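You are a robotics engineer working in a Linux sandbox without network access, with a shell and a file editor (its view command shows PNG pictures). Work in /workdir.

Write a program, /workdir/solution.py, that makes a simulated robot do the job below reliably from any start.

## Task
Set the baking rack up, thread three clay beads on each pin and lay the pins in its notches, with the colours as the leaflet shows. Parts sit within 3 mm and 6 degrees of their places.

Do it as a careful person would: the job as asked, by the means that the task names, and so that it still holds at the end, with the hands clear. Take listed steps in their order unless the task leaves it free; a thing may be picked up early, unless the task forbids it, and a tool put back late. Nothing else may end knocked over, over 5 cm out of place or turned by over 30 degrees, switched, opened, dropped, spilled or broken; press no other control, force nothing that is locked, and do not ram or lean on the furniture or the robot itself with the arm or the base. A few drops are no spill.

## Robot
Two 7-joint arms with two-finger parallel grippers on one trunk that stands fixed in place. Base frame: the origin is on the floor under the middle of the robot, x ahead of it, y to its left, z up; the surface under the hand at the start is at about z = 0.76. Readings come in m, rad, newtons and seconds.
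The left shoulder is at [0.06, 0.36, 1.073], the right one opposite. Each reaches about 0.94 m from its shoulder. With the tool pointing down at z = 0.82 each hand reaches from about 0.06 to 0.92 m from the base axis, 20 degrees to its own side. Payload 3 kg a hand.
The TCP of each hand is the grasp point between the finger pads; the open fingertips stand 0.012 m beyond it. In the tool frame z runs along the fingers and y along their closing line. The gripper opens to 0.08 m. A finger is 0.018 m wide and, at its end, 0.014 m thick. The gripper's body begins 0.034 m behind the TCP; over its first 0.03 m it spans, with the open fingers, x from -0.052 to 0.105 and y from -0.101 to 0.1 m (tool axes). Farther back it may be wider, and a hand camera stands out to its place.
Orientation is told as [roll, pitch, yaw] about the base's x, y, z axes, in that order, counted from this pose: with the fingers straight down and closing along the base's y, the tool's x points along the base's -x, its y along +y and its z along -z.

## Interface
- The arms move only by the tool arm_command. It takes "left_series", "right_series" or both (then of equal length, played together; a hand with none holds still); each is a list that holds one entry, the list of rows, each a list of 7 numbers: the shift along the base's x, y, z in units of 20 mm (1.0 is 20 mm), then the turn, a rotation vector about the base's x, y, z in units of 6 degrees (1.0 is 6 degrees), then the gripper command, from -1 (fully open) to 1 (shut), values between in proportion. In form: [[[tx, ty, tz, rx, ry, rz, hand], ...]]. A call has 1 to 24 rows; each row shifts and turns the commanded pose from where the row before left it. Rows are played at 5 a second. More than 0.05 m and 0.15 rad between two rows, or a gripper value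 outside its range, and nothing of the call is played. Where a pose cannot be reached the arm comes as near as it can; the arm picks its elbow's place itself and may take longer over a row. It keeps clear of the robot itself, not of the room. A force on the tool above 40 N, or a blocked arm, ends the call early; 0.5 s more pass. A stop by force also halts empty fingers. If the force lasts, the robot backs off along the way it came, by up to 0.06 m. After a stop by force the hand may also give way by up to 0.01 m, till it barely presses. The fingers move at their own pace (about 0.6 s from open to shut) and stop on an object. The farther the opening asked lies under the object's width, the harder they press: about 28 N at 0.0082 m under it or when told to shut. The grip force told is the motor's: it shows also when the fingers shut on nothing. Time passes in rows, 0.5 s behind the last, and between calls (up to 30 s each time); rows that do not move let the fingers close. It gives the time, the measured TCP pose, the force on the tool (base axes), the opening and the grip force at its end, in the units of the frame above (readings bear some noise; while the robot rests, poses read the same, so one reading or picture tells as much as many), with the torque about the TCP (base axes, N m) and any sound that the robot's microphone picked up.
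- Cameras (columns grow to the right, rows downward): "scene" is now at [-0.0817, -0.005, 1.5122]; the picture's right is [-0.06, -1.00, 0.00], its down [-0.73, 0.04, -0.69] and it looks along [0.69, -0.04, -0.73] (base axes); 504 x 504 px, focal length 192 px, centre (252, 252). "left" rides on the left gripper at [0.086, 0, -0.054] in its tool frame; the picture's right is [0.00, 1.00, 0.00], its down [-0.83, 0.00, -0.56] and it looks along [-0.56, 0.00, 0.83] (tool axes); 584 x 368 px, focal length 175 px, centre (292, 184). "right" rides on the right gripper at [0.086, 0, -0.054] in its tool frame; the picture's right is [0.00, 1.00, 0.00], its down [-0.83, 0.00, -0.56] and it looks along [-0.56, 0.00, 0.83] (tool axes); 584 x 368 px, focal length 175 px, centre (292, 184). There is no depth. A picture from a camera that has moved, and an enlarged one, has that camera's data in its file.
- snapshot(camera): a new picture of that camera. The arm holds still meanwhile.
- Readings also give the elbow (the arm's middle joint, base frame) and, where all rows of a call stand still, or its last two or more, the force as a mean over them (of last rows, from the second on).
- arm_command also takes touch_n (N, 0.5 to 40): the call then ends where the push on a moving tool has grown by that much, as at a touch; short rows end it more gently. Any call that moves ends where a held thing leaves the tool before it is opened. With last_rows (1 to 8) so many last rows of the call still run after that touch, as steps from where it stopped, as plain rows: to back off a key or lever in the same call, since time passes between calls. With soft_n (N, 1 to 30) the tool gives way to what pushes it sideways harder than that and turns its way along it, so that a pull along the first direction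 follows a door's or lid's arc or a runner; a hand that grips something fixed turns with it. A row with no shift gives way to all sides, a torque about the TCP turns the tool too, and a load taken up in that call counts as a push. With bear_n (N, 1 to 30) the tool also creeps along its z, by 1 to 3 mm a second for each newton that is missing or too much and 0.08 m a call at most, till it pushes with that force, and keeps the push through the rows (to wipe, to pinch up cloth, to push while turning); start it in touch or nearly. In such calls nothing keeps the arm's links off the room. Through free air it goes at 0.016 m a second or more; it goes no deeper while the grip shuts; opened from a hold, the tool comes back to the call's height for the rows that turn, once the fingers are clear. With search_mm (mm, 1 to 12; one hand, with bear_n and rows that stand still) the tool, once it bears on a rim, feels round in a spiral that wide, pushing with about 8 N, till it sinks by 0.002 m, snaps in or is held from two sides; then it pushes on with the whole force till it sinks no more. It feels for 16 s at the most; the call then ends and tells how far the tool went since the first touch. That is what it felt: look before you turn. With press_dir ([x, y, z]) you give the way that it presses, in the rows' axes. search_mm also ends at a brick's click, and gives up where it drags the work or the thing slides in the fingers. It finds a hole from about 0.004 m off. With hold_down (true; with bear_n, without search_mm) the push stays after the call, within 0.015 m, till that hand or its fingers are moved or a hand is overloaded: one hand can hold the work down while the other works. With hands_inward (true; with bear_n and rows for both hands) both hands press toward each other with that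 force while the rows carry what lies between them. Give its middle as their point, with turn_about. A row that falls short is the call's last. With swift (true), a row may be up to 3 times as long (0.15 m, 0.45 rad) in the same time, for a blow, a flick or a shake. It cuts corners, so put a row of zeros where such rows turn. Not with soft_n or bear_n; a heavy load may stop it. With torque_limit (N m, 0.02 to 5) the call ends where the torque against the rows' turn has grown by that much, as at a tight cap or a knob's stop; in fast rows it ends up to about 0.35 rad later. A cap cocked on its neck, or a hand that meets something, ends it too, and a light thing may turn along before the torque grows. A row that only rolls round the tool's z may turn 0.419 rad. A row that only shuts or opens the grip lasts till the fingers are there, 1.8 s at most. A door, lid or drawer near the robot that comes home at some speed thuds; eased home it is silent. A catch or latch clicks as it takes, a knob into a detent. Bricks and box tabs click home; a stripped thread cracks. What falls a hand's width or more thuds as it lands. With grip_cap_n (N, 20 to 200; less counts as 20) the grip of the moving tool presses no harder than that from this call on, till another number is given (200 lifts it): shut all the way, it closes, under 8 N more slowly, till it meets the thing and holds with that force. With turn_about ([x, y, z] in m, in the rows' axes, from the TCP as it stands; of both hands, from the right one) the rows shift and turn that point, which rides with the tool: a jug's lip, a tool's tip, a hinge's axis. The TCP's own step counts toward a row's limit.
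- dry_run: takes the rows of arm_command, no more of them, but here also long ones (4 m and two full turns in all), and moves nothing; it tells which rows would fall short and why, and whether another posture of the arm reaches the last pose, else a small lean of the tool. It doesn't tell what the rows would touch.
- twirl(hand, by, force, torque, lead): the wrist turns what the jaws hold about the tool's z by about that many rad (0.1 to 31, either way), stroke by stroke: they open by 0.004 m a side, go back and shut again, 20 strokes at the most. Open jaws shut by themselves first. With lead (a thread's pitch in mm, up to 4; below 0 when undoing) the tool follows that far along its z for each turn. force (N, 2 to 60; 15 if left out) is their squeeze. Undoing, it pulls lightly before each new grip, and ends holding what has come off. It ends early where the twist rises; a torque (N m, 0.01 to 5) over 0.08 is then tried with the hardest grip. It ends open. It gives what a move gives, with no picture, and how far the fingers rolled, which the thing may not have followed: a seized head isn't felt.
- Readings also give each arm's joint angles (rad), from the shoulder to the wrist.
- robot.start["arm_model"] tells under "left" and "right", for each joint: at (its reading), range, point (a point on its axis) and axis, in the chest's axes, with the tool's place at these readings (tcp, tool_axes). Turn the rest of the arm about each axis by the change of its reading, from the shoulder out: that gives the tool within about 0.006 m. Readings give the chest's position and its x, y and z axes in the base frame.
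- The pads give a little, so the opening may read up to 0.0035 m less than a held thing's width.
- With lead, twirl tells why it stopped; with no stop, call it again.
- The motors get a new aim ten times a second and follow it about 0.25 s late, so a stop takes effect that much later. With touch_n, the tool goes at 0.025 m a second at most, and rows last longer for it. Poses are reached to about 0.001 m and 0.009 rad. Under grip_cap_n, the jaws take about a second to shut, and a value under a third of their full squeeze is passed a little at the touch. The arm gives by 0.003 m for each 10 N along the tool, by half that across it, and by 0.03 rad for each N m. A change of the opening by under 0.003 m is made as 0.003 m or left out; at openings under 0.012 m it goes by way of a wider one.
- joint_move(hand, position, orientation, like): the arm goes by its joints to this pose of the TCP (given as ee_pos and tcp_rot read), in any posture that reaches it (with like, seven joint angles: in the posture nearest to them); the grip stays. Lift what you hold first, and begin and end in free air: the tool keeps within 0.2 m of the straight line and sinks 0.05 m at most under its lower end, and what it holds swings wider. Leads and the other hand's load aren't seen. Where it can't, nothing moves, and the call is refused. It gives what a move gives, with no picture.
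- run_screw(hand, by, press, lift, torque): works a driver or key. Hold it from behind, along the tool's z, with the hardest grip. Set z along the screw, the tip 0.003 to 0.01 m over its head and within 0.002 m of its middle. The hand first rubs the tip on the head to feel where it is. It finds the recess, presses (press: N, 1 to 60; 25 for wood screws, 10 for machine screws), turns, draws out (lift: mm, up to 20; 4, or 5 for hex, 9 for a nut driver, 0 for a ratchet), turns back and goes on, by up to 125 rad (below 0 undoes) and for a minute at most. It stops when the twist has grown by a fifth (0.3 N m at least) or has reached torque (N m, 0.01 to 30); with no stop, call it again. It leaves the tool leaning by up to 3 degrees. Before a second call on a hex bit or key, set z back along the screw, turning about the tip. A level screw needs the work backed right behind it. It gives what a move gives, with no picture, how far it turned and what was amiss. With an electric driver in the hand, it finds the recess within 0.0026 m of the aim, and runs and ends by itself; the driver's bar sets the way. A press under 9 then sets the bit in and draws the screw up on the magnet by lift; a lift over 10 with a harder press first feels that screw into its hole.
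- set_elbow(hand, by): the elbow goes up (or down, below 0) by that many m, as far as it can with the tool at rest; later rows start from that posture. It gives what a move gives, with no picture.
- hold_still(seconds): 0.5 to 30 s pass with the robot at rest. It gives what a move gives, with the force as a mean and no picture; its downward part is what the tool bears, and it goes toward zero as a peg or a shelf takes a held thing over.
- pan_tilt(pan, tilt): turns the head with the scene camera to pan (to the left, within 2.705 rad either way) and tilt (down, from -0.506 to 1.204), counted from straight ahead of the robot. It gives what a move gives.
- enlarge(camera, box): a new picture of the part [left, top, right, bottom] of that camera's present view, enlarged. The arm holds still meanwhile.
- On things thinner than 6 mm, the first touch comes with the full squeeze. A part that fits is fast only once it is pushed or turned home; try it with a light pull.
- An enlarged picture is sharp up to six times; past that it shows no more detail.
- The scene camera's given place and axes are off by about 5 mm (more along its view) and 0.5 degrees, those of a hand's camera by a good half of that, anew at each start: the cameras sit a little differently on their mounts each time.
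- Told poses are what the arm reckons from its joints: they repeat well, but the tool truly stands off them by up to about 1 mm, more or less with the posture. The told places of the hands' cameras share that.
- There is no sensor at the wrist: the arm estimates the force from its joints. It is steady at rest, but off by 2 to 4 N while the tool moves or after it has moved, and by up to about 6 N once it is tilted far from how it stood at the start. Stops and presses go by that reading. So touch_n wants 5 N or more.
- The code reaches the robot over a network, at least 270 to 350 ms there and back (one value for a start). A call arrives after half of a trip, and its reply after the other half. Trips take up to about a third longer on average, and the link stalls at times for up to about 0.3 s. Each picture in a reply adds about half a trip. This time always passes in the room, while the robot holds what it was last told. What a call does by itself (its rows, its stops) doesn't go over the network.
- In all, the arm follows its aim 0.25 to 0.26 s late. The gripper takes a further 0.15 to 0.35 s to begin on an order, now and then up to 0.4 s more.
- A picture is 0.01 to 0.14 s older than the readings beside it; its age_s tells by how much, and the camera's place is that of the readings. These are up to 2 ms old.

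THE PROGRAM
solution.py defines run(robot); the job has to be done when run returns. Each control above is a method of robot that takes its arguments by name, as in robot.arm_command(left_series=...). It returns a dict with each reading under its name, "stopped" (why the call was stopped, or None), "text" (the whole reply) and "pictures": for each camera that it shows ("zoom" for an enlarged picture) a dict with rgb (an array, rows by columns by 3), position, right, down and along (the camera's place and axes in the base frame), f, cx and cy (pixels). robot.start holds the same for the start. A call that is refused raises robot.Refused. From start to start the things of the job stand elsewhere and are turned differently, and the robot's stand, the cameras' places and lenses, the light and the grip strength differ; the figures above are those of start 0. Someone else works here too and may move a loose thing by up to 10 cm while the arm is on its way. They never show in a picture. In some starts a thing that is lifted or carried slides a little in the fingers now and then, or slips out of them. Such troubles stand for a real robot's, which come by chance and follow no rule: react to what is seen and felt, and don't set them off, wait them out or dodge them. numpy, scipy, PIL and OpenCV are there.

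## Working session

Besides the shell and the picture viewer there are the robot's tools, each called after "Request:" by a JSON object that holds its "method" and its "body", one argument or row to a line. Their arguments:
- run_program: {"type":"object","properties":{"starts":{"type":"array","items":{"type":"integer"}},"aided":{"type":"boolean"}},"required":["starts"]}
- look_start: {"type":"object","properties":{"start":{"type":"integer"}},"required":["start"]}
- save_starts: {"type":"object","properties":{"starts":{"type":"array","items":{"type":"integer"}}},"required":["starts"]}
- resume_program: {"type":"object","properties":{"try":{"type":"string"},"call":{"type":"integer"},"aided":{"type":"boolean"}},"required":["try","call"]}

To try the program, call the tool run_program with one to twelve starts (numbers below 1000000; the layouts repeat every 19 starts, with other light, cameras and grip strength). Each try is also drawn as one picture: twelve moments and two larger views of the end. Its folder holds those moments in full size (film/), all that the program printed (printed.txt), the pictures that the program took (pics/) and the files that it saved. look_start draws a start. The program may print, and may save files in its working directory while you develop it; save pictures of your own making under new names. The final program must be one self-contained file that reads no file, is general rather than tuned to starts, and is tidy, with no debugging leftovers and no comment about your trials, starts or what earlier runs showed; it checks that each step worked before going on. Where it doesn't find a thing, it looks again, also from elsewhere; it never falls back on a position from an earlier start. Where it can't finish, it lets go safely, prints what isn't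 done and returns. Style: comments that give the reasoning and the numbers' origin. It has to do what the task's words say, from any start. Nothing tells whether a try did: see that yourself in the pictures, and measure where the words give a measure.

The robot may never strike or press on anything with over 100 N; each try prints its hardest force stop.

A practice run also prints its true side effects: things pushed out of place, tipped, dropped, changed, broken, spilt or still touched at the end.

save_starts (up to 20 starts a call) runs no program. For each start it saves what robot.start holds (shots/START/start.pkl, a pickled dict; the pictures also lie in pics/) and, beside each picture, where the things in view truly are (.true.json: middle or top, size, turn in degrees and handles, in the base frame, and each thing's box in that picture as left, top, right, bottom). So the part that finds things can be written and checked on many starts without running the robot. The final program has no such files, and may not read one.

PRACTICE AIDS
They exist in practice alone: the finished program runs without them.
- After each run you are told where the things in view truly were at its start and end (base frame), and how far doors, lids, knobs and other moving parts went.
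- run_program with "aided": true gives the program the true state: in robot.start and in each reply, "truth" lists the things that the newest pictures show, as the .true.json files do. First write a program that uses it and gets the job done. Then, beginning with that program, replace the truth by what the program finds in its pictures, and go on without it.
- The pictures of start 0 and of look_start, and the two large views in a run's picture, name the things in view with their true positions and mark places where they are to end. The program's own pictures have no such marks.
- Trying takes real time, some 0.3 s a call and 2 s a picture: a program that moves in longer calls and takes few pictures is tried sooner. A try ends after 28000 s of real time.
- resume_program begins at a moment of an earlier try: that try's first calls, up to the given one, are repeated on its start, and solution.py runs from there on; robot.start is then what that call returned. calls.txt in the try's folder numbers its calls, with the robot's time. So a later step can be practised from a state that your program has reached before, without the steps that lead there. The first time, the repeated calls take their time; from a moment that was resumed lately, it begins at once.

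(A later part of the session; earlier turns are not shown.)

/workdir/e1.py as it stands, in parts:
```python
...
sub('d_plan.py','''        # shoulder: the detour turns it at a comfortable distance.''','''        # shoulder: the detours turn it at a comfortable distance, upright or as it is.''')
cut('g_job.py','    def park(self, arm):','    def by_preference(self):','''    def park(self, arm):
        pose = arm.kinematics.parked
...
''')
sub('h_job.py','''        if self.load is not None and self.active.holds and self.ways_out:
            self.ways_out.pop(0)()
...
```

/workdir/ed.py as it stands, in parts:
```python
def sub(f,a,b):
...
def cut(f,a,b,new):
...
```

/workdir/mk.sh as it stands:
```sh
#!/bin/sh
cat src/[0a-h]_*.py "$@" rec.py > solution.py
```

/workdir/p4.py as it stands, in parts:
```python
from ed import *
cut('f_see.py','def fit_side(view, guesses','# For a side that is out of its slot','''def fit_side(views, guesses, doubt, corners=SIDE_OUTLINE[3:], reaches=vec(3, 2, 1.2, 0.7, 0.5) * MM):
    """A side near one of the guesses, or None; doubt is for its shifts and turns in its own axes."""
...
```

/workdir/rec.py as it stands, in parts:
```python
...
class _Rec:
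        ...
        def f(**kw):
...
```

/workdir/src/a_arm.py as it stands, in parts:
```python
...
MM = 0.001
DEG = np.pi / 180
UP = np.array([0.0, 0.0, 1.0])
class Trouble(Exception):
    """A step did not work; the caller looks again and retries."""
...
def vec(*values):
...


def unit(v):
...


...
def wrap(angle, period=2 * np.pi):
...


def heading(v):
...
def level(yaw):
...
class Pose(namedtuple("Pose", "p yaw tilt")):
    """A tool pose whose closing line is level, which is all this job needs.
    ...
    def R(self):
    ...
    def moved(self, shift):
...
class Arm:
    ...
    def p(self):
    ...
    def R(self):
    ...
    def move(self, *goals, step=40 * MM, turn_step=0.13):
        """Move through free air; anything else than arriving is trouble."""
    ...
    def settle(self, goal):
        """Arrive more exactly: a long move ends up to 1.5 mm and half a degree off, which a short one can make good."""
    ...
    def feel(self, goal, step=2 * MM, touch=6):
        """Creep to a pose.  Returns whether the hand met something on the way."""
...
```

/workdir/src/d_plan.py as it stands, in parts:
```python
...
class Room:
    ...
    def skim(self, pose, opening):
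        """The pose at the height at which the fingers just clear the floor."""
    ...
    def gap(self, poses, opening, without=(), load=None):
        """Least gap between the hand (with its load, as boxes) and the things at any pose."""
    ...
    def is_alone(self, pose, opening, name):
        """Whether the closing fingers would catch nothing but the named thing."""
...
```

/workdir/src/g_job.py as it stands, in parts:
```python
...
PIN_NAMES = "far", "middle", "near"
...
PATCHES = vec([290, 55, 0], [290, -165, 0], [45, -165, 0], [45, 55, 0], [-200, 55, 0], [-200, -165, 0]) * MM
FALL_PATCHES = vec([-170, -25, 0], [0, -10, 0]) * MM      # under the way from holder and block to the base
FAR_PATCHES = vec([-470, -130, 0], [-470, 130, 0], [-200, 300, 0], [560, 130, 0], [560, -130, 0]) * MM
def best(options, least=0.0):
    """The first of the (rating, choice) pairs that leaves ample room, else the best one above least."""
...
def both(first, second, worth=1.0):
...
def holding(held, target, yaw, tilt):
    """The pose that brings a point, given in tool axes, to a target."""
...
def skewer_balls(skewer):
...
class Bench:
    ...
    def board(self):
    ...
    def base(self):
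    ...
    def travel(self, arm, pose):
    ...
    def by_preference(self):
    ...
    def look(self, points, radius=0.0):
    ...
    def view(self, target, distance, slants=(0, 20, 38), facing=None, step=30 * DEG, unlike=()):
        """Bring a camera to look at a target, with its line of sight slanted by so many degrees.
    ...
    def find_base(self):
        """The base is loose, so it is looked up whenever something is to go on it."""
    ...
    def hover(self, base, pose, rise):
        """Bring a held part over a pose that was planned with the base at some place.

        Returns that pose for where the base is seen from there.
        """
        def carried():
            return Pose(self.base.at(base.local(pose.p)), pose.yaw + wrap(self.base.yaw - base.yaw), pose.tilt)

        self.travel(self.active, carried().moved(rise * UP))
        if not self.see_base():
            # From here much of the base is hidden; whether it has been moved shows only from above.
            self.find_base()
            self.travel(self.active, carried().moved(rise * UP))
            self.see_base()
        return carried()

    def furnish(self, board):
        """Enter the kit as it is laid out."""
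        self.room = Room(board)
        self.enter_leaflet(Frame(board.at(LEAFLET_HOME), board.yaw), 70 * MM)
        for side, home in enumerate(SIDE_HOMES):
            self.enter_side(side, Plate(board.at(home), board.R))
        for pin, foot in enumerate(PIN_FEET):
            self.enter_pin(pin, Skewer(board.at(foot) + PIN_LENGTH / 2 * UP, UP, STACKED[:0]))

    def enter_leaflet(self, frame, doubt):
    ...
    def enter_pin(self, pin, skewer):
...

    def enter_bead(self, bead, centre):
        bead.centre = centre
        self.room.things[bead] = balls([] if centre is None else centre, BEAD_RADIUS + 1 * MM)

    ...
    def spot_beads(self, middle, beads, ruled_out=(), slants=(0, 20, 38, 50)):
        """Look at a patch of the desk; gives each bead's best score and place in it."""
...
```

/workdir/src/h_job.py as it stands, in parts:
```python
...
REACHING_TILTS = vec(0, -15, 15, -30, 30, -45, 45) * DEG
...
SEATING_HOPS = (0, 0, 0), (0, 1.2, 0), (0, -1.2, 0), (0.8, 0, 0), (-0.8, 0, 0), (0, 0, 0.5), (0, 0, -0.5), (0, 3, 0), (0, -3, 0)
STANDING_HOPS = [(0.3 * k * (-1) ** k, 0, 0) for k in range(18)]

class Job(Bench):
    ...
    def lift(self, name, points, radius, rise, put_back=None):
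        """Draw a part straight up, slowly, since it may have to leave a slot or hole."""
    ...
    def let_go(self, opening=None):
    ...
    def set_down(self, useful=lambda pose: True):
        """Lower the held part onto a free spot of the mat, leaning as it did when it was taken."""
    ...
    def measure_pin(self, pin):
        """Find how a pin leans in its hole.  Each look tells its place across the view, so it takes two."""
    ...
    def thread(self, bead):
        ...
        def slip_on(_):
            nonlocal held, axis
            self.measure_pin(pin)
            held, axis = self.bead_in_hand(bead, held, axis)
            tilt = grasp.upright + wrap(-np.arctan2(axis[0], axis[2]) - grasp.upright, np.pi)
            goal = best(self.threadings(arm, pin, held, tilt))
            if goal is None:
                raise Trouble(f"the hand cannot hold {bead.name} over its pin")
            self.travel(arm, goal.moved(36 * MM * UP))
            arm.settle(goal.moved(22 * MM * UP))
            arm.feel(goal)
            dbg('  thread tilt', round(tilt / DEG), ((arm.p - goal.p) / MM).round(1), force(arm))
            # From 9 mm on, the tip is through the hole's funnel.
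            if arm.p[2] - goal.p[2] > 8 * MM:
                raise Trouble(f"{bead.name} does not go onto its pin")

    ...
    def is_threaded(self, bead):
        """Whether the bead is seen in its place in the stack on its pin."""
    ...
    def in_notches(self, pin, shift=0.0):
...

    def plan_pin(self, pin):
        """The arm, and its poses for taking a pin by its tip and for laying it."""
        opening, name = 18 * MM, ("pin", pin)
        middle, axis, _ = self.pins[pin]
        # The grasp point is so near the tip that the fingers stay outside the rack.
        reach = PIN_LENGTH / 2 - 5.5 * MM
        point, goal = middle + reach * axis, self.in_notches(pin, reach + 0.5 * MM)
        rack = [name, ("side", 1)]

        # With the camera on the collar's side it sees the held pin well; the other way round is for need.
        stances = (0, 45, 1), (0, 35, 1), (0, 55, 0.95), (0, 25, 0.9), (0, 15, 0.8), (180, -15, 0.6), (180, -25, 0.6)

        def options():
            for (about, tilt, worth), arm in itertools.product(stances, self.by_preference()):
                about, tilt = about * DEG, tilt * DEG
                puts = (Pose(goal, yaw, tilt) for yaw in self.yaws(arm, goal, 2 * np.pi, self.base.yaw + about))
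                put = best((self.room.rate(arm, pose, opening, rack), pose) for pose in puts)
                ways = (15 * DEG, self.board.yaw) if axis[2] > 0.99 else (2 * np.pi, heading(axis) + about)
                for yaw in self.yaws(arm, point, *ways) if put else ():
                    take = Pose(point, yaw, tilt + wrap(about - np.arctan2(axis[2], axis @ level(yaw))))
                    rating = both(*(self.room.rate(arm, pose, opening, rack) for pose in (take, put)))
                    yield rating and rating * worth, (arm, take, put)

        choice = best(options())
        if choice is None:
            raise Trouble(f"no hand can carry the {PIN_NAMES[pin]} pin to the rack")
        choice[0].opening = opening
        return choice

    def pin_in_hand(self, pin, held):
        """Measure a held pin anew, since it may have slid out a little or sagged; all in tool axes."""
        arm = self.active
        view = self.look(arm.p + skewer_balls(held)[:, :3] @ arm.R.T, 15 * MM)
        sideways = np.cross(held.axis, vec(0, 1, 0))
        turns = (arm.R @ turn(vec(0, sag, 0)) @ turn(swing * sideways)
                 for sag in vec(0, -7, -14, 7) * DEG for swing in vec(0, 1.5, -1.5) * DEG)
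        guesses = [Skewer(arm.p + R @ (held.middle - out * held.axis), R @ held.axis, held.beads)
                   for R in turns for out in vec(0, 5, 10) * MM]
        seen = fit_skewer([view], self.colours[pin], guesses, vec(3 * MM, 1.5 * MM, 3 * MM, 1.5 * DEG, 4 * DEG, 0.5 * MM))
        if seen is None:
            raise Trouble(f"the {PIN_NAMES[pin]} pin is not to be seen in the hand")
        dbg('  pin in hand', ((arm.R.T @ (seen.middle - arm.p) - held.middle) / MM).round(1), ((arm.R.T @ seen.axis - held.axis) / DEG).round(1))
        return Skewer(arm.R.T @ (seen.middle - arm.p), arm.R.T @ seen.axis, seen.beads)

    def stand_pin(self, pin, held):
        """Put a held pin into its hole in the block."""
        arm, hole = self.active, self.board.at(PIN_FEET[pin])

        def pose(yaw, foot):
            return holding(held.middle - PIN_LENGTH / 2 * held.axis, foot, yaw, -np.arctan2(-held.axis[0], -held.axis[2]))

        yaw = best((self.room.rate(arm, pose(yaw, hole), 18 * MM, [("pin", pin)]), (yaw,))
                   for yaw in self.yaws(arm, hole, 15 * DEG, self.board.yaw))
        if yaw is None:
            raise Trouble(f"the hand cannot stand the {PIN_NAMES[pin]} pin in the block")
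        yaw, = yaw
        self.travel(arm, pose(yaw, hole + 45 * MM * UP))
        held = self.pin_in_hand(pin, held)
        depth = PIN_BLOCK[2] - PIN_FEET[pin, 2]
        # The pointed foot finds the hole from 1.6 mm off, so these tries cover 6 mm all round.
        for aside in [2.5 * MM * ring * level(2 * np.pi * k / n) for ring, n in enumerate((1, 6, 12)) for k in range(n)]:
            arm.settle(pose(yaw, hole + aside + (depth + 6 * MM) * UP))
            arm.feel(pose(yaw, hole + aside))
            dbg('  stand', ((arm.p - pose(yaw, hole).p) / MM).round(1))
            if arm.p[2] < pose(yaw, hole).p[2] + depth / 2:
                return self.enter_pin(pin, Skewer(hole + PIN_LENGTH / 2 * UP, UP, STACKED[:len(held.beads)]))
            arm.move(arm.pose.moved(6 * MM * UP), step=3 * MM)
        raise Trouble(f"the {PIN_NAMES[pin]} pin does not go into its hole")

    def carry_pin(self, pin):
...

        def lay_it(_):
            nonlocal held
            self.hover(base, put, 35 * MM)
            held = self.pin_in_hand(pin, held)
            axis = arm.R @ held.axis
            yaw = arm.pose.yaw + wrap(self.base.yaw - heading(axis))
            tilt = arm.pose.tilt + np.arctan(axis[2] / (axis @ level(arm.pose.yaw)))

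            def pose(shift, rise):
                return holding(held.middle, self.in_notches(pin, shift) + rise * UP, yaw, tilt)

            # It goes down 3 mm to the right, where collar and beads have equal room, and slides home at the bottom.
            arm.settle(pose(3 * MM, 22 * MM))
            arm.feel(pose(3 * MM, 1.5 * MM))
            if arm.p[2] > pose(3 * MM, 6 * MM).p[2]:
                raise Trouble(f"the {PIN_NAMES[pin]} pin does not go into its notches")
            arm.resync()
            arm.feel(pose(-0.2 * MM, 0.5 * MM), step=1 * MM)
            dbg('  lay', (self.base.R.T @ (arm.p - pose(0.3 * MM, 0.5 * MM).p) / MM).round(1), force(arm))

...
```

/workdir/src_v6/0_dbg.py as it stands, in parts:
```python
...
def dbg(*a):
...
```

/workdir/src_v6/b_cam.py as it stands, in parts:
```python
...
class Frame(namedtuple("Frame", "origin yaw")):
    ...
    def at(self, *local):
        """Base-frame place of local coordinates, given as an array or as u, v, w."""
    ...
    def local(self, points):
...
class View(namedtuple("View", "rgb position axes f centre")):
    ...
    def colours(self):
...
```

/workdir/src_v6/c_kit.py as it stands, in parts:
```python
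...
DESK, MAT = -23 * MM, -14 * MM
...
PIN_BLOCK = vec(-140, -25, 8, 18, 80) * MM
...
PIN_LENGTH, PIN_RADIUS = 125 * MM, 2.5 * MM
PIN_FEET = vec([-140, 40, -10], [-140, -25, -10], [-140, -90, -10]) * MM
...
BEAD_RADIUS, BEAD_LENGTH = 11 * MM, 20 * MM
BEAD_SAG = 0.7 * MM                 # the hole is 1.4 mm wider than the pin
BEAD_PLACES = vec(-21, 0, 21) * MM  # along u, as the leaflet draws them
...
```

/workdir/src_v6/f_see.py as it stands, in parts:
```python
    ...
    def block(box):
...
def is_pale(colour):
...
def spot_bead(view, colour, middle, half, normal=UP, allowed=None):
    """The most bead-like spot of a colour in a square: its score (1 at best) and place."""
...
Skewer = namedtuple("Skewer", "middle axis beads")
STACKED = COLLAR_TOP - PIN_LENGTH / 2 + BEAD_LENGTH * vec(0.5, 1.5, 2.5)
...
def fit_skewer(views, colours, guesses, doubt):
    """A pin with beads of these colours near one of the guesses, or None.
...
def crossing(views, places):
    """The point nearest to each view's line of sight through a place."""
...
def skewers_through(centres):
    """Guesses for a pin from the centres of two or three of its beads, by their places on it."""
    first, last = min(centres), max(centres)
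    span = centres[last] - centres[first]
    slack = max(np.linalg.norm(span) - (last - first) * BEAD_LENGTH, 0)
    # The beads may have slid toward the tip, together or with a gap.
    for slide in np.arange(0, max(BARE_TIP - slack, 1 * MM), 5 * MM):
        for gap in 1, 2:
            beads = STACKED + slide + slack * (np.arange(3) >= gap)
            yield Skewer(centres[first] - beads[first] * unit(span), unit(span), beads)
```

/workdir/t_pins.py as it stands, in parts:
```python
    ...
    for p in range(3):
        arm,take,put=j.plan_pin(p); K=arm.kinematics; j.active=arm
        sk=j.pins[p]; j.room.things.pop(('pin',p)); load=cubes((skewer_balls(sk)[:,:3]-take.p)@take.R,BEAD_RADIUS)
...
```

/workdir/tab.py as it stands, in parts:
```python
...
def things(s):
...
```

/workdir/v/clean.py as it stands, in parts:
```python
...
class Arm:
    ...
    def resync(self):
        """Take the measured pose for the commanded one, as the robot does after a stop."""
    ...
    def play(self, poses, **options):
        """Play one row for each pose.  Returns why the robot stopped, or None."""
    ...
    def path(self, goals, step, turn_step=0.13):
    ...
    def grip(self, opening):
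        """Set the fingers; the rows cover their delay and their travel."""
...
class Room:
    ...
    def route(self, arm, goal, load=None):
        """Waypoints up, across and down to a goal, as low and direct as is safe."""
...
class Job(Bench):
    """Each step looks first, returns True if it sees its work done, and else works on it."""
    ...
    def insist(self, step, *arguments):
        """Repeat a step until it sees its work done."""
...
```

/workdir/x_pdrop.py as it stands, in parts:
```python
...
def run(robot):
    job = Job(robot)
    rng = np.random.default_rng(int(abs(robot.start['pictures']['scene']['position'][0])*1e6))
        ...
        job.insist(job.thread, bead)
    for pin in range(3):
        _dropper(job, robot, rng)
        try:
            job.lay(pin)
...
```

```bash
cd /workdir; cat > e2.py <<'E'
from ed import *
sub('f_see.py','''            yield Skewer(centres[first] - beads[first] * unit(span), unit(span), beads)
''','''            yield Skewer(centres[first] - beads[first] * unit(span), unit(span), beads)


def spot_skewer(views, colours, near):
    """A pin with beads of these colours that lies anyhow near a place, from two views; or None."""
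    def centre(colour):
        spots = [spot_bead(view, colour, near, 60 * MM, unit(near - view.position))[1] for view in views]
        return crossing(views, spots)

    # A white bead does not stand out against bare metal.
    centres = {place: centre(colour) for place, colour in enumerate(colours) if not is_pale(colour)}
    return fit_skewer(views, colours, skewers_through(centres), vec(3 * MM, 3 * MM, 3 * MM, 5 * DEG, 5 * DEG, 3 * MM))
''')
sub('g_job.py','''        for pin, foot in enumerate(PIN_FEET):
            self.enter_pin(pin, Skewer(board.at(foot) + PIN_LENGTH / 2 * UP, UP, STACKED[:0]))
''','''        for pin in range(3):
            self.enter_standing(pin, 0)
''')
sub('g_job.py','''    def enter_bead(self, bead, centre):''','''    def enter_standing(self, pin, count):
        """Enter a pin as standing in its hole with so many beads."""
        self.enter_pin(pin, Skewer(self.board.at(PIN_FEET[pin]) + PIN_LENGTH / 2 * UP, UP, STACKED[:count]))

    def enter_bead(self, bead, centre):''')
cut('h_job.py','    def plan_pin(self, pin):','    def pin_in_hand(self, pin, held):','''    def measure_loose(self, pin, near):
        """Whether a threaded pin is found lying about a place.  Its height takes two looks."""
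        views, yaws = [], []
        for slants in (30, 40, 20), (30, 40, 20), (15, 45), (45, 15):
            try:
                self.view(near, 0.19, slants, unlike=yaws[-2:])
            except NoRoute:
                continue
            yaws.append(self.active.pose.yaw)
            views.append(self.look(near, 80 * MM))
            seen = len(views) > 1 and spot_skewer(views[-2:], self.colours[pin], near)
            if seen:
                dbg('  loose pin', (self.board.local(seen.middle) / MM).round(1), (self.board.R.T @ seen.axis).round(2), ((seen.beads - STACKED) / MM).round(1),
                    [(self.board.local(np.array(t['centre'])) / MM).round().tolist() for t in self.active.readings.get('truth', []) if t['name'] == 'bead pin' and np.linalg.norm(t['centre'] - seen.middle) < .03])
                self.enter_pin(pin, seen)
                return True
        return False

    def find_pin(self, pin):
        """Find a threaded pin that is not in its notches: in the block, or wherever it has fallen."""
        if pin not in self.lifted:
            return self.measure_pin(pin)
        middle, axis, _ = self.pins[pin]
        if axis[2] < 0.9 and self.measure_loose(pin, middle):
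            return
        beads = [bead for bead in self.beads if bead.pin == pin]
        self.enter_standing(pin, 3)
        if self.is_threaded(beads[-1]):
            return self.measure_pin(pin)
        self.room.things.pop(("pin", pin))
        beads = [bead for bead in beads if not is_pale(bead.colour)]
        for patch in self.board.at(np.r_[FALL_PATCHES, PATCHES, FAR_PATCHES]):
            scores, places = zip(*self.spot_beads(patch, beads))
            if min(scores) > 0.1 and self.measure_loose(pin, np.mean(places, 0)):
                return
        raise Trouble(f"the {PIN_NAMES[pin]} pin is not to be found")

    def plan_pin(self, pin, skewer):
        """The arm, and its poses for taking a pin by its tip and for laying it; or None."""
        name, (middle, axis, _) = ("pin", pin), skewer
        # The grasp point is so near the tip that the fingers stay outside the rack.
        reach = PIN_LENGTH / 2 - 5.5 * MM
        point, goal = middle + reach * axis, self.in_notches(pin, reach + 0.5 * MM)
        # With the camera on the collar's side it sees the held pin well; the other way round is for need.
        stances = (0, 45, 1), (0, 35, 1), (0, 55, 0.95), (0, 25, 0.9), (0, 15, 0.8), (180, -15, 0.6), (180, -25, 0.6)

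        def rate(arm, pose):
            # Next to the right side there is never much room, so it does not count in the rating.
            return self.room.rate(arm, pose, PIN_OPENING, [name, ("side", 1)])

        def options():
            for (about, tilt, worth), arm in itertools.product(stances, self.by_preference()):
                about, tilt = about * DEG, tilt * DEG
                puts = (Pose(goal, yaw, tilt) for yaw in self.yaws(arm, goal, 2 * np.pi, self.base.yaw + about))
                put = best((rate(arm, pose), pose) for pose in puts)
                ways = (15 * DEG, self.board.yaw) if axis[2] > 0.99 else (2 * np.pi, heading(axis) + about)
                for yaw in self.yaws(arm, point, *ways) if put else ():
                    take = Pose(point, yaw, tilt + wrap(about - np.arctan2(axis[2], axis @ level(yaw))))
                    # On the mat, the pin comes between the pads some way toward their ends.
                    rise = max(self.room.skim(take, PIN_OPENING).p[2] - point[2], 0)
                    take = take.moved(rise * UP)
                    if rise < 7.5 * MM and self.room.gap([take], PIN_OPENING, [name]) > 0:
                        yield both(rate(arm, take), rate(arm, put), worth), (arm, take, put)

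        return best(options())

    def shift_pin(self, pin):
        """Take a fallen pin by its middle bead, and lay it on the mat so that its tip can be taken."""
        name, opening, (middle, axis, beads) = ("pin", pin), 32 * MM, self.pins[pin]
        centre = middle + beads[1] * axis

        def options():
            for tilt, arm in itertools.product(REACHING_TILTS, self.by_preference()):
                for yaw in self.yaws(arm, centre, np.pi, heading(axis)):
                    pose = Pose(centre + 4 * MM * UP, yaw, tilt)
                    rise = max(self.room.skim(pose, opening).p[2] - pose.p[2], 0)
                    pose = pose.moved(rise * UP)
                    if rise < 5 * MM and self.room.is_alone(pose, opening, name):
                        yield self.room.rate(arm, pose, opening, [name]), (arm, pose)

        # A steep pin would slide out of its beads.
        choice = best(options()) if axis[2] < 0.5 else None
        if choice is None:
            raise Trouble(f"no hand can get at the {PIN_NAMES[pin]} pin")
        arm, take = choice
        dbg('shift pin', pin, arm.name, round(take.tilt / DEG))
        arm.opening = opening
        self.travel(arm, take.moved(45 * MM * UP))
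        self.take(arm, take, 17 * MM, 26 * MM)
        held = Skewer(arm.R.T @ (middle - arm.p), arm.R.T @ axis, beads)
        self.lift(name, skewer_balls(self.pins[pin])[:, :3], BEAD_RADIUS, 30 * MM)

        def flat(pose):
            place = vec(*(pose.p + pose.R @ held.middle)[:2], self.board.origin[2] + MAT + BEAD_RADIUS - BEAD_SAG)
            return Skewer(place, level(heading(pose.R @ held.axis)), beads)

        self.set_down(lambda pose: self.plan_pin(pin, flat(pose)) is not None)
        self.enter_pin(pin, flat(arm.pose))
        self.let_go()

''')
cut('h_job.py','    def stand_pin(self, pin, held):','        def lay_it(_):','''    def hang_pin(self, pin, held):
        """Bring a held pin upright over its hole.  Returns the hand's pose with the pin in the hole."""
        arm, hole = self.active, self.board.at(PIN_FEET[pin])
        foot, tilt = held.middle - PIN_LENGTH / 2 * held.axis, -np.arctan2(-held.axis[0], -held.axis[2])
        poses = (holding(foot, hole, yaw, tilt) for yaw in self.yaws(arm, hole, 15 * DEG, self.board.yaw))
        pose = best((self.room.rate(arm, pose, PIN_OPENING, [("pin", pin)]), pose) for pose in poses)
        if pose is None:
            raise Trouble(f"the hand cannot hold the {PIN_NAMES[pin]} pin over the block")
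        self.travel(arm, pose.moved(45 * MM * UP))
        return pose

    def stand_pin(self, pin, held):
        """Put a held pin into its hole in the block."""
        arm, hole = self.active, self.board.at(PIN_FEET[pin])
        yaw = self.hang_pin(pin, held).yaw
        middle, axis, _ = self.pin_in_hand(pin, held._replace(beads=STACKED))
        pose = holding(middle - PIN_LENGTH / 2 * axis, hole, yaw, -np.arctan2(-axis[0], -axis[2]))
        depth = PIN_BLOCK[2] - PIN_FEET[pin, 2]
        # The pointed foot finds the hole from 1.6 mm off, so these tries cover 6 mm all round.
        for aside in [2.5 * MM * ring * level(2 * np.pi * k / n) for ring, n in enumerate((1, 6, 12)) for k in range(n)]:
            arm.settle(pose.moved(aside + (depth + 6 * MM) * UP))
            arm.feel(pose.moved(aside))
            dbg('  stand', ((arm.p - pose.p) / MM).round(1))
            if arm.p[2] < pose.p[2] + depth / 2:
                return self.enter_standing(pin, 3)
            arm.move(arm.pose.moved(6 * MM * UP), step=3 * MM)
        raise Trouble(f"the {PIN_NAMES[pin]} pin does not go into its hole")

    def carry_pin(self, pin):
        """Take a threaded pin by its tip, turn it level and lay it in its notches."""
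        plan = self.plan_pin(pin, self.pins[pin])
        if plan is None:
            return self.shift_pin(pin)
        arm, take, put = plan
        dbg('pin', pin, arm.name, round(take.tilt / DEG))
        base, (middle, axis, beads) = self.base, self.pins[pin]
        arm.opening = PIN_OPENING
        self.travel(arm, take.moved(35 * MM * UP))
        self.take(arm, take, 2 * MM, 7 * MM)
        held = Skewer(arm.R.T @ (middle - arm.p), arm.R.T @ axis, beads)
        self.lifted.add(pin)

''')
sub('h_job.py','''            nonlocal held
            self.hover(base, put, 35 * MM)
''','''            nonlocal held
            # Beads that have slid toward the tip would meet the side, so they are let slide back.
            if held.beads[-1] > BEAD_PLACES[-1] + 1 * MM:
                self.hang_pin(pin, held)
                held = held._replace(beads=STACKED)
            self.hover(base, put, 35 * MM)
''')
sub('h_job.py','''            self.find_base()
            self.measure_pin(pin)
''','''            self.find_base()
            self.find_pin(pin)
''')
sub('h_job.py','''STANDING_HOPS =''','''PIN_OPENING = 18 * MM
STANDING_HOPS =''')
E
python3 e2.py; sed -i 's/j.plan_pin(p);/j.plan_pin(p,j.pins[p]);/' t_pins.py; python3 t_pins.py | head -3; cat x_pdrop.py
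```

```text
0 l t-45 y-38 q6 0.49 e 0.40/0.74 | n3 minq6 0.52   l t-45 y-115 q6 1.71 e 0.33/0.71 | n3 minq6 0.90   l t-45 y-118 q6 1.56 e 0.81/0.68 | n3 minq6 0.82
3 l t-45 y65 q6 1.07 e 0.35/0.58 | n5 minq6 0.80   l t-45 y-87 q6 1.35 e 0.42/0.72 | n3 minq6 1.06   l t-45 y-104 q6 1.52 e 0.54/0.69 | n3 minq6 0.93
4 l t-45 y-48 q6 0.68 e 0.51/0.55 | n3 minq6 0.72   l t-45 y-95 q6 1.40 e 0.61/0.75 | n3 minq6 1.04   l t-45 y-112 q6 1.53 e 0.74/0.75 | n3 minq6 0.90
def _dropper(job, robot, rng):
    hover = job.hover
    def drop(base, pose, rise):
        job.hover = hover
        arm = job.active
        poses = arm.path(job.room.route(arm, pose.moved(rise * UP), job.load), 40 * MM) + [pose.moved(rise * UP)] * 4
        k = int(rng.integers(0, len(poses) - 2))
        if k > 20:
            arm.play(poses[:k - 20]); poses = poses[k - 20:]; k = 20
        rows = np.array(arm.rows(poses[:k + 3])[arm.name + '_series'][0]); rows[k:, 6] = 0.6
        arm.readings.update(robot.arm_command(**{arm.name + '_series': [rows.tolist()]}))
        arm.opening = 16 * MM; arm.resync()
        arm.move(arm.pose.moved(40 * MM * UP))
        dbg('DROP', k, len(poses), 'call', len(robot.log), (job.board.local(arm.p) / MM).round(), round(arm.pose.tilt / DEG))
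        arm.grip(0.0)
    job.hover = drop
def run(robot):
    job = Job(robot)
    rng = np.random.default_rng(int(abs(robot.start['pictures']['scene']['position'][0])*1e6))
    for step in job.calibrate, job.find_kit, job.read_colours, job.survey:
        job.insist(step)
    for side in range(2):
        job.insist(job.mount_side, side)
    for bead in job.beads:
        job.insist(job.thread, bead)
    for pin in range(3):
        _dropper(job, robot, rng)
        try:
            job.lay(pin)
        except Trouble as t:
            dbg('T', t)
        job.clear_hand()
        for slants in (0, 20, 38), (35, 50, 20):
            for middle in job.board.at(FALL_PATCHES):
                try: job.overlook(middle, slants); dbg('OVER', pin, len(robot.log) - 1)
                except Trouble as t: dbg('T', t)
        robot.snapshot(camera='scene')
        dbg('AFTER', pin, len(robot.log) - 1)
    job.insist(job.withdraw)
```

```bash
cd /workdir; cat > x_prec.py <<'E'

def _dropper(job, robot, rng):
    hover = job.hover
    def drop(base, pose, rise):
        job.hover = hover
        arm = job.active
        poses = arm.path(job.room.route(arm, pose.moved(rise * UP), job.load), 40 * MM) + [pose.moved(rise * UP)] * 4
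        k = int(rng.integers(0, len(poses) - 2))
        if k > 20:
            arm.play(poses[:k - 20]); poses = poses[k - 20:]; k = 20
        rows = np.array(arm.rows(poses[:k + 3])[arm.name + '_series'][0]); rows[k:, 6] = 0.6
        arm.readings.update(robot.arm_command(**{arm.name + '_series': [rows.tolist()]}))
        arm.opening = 16 * MM; arm.resync()
        arm.move(arm.pose.moved(40 * MM * UP))
        dbg('DROP', k, len(poses), 'call', len(robot.log), (job.board.local(arm.p) / MM).round(), round(arm.pose.tilt / DEG))
        arm.grip(0.0)
    job.hover = drop
def _toppler(job, rng):
    pick = job.pick_bead
    def topple(bead, grasp, centre, axis):
        job.pick_bead = pick
        held = pick(bead, grasp, centre, axis)
        arm = job.active
        for tilt in (70, -65):
            poses = [Pose(centre + 8 * MM * UP, yaw, tilt * DEG) for yaw in rng.permutation(job.yaws(arm, centre, 15 * DEG, 0))]
            pose = best((job.room.rate(arm, p, 34 * MM), p) for p in poses)
            if pose: break
        if pose is None or axis[2] < .5: return held
        job.travel(arm, pose.moved(20 * MM * UP)); arm.move(pose); job.let_go(34 * MM)
        dbg('TOPPLE', bead.name)
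        raise Trouble('toppled')
    job.pick_bead = topple
def run(robot):
    job = Job(robot)
    rng = np.random.default_rng(int(abs(robot.start['pictures']['scene']['position'][0])*1e6))
    for step in job.calibrate, job.find_kit, job.read_colours, job.survey:
        job.insist(step)
    for side in range(2):
        job.insist(job.mount_side, side)
    topple = rng.permutation(9)[:3]
    note = job.note; job.note = lambda t: (sys.stdout.__setattr__('x', 0) if 0 else None, _mute(note, t))
    for k, bead in enumerate(job.beads):
        if k in topple: _toppler(job, rng)
        job.insist(job.thread, bead)
    out = []
    for n, pin in enumerate((0, 1, 2, 0, 1)):
        if n < 3: _dropper(job, robot, rng)
        elif out[pin] != 'ok': continue
        try: job.insist(job.lay, pin); out.append('ok')
        except Trouble as t: out.append('FAIL')
        dbg('RESULT', pin, out[-1])
    print(out)
    job.insist(job.withdraw)
import sys, io, contextlib
def _mute(f, t):
    with contextlib.redirect_stdout(io.StringIO()): f(t)
E
./mk.sh x_prec.py; python3 -c "import ast;ast.parse(open('solution.py').read())"; python3 final.py v/clean.py
```

```text
2513 lines; over 120: 25 max 139
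```

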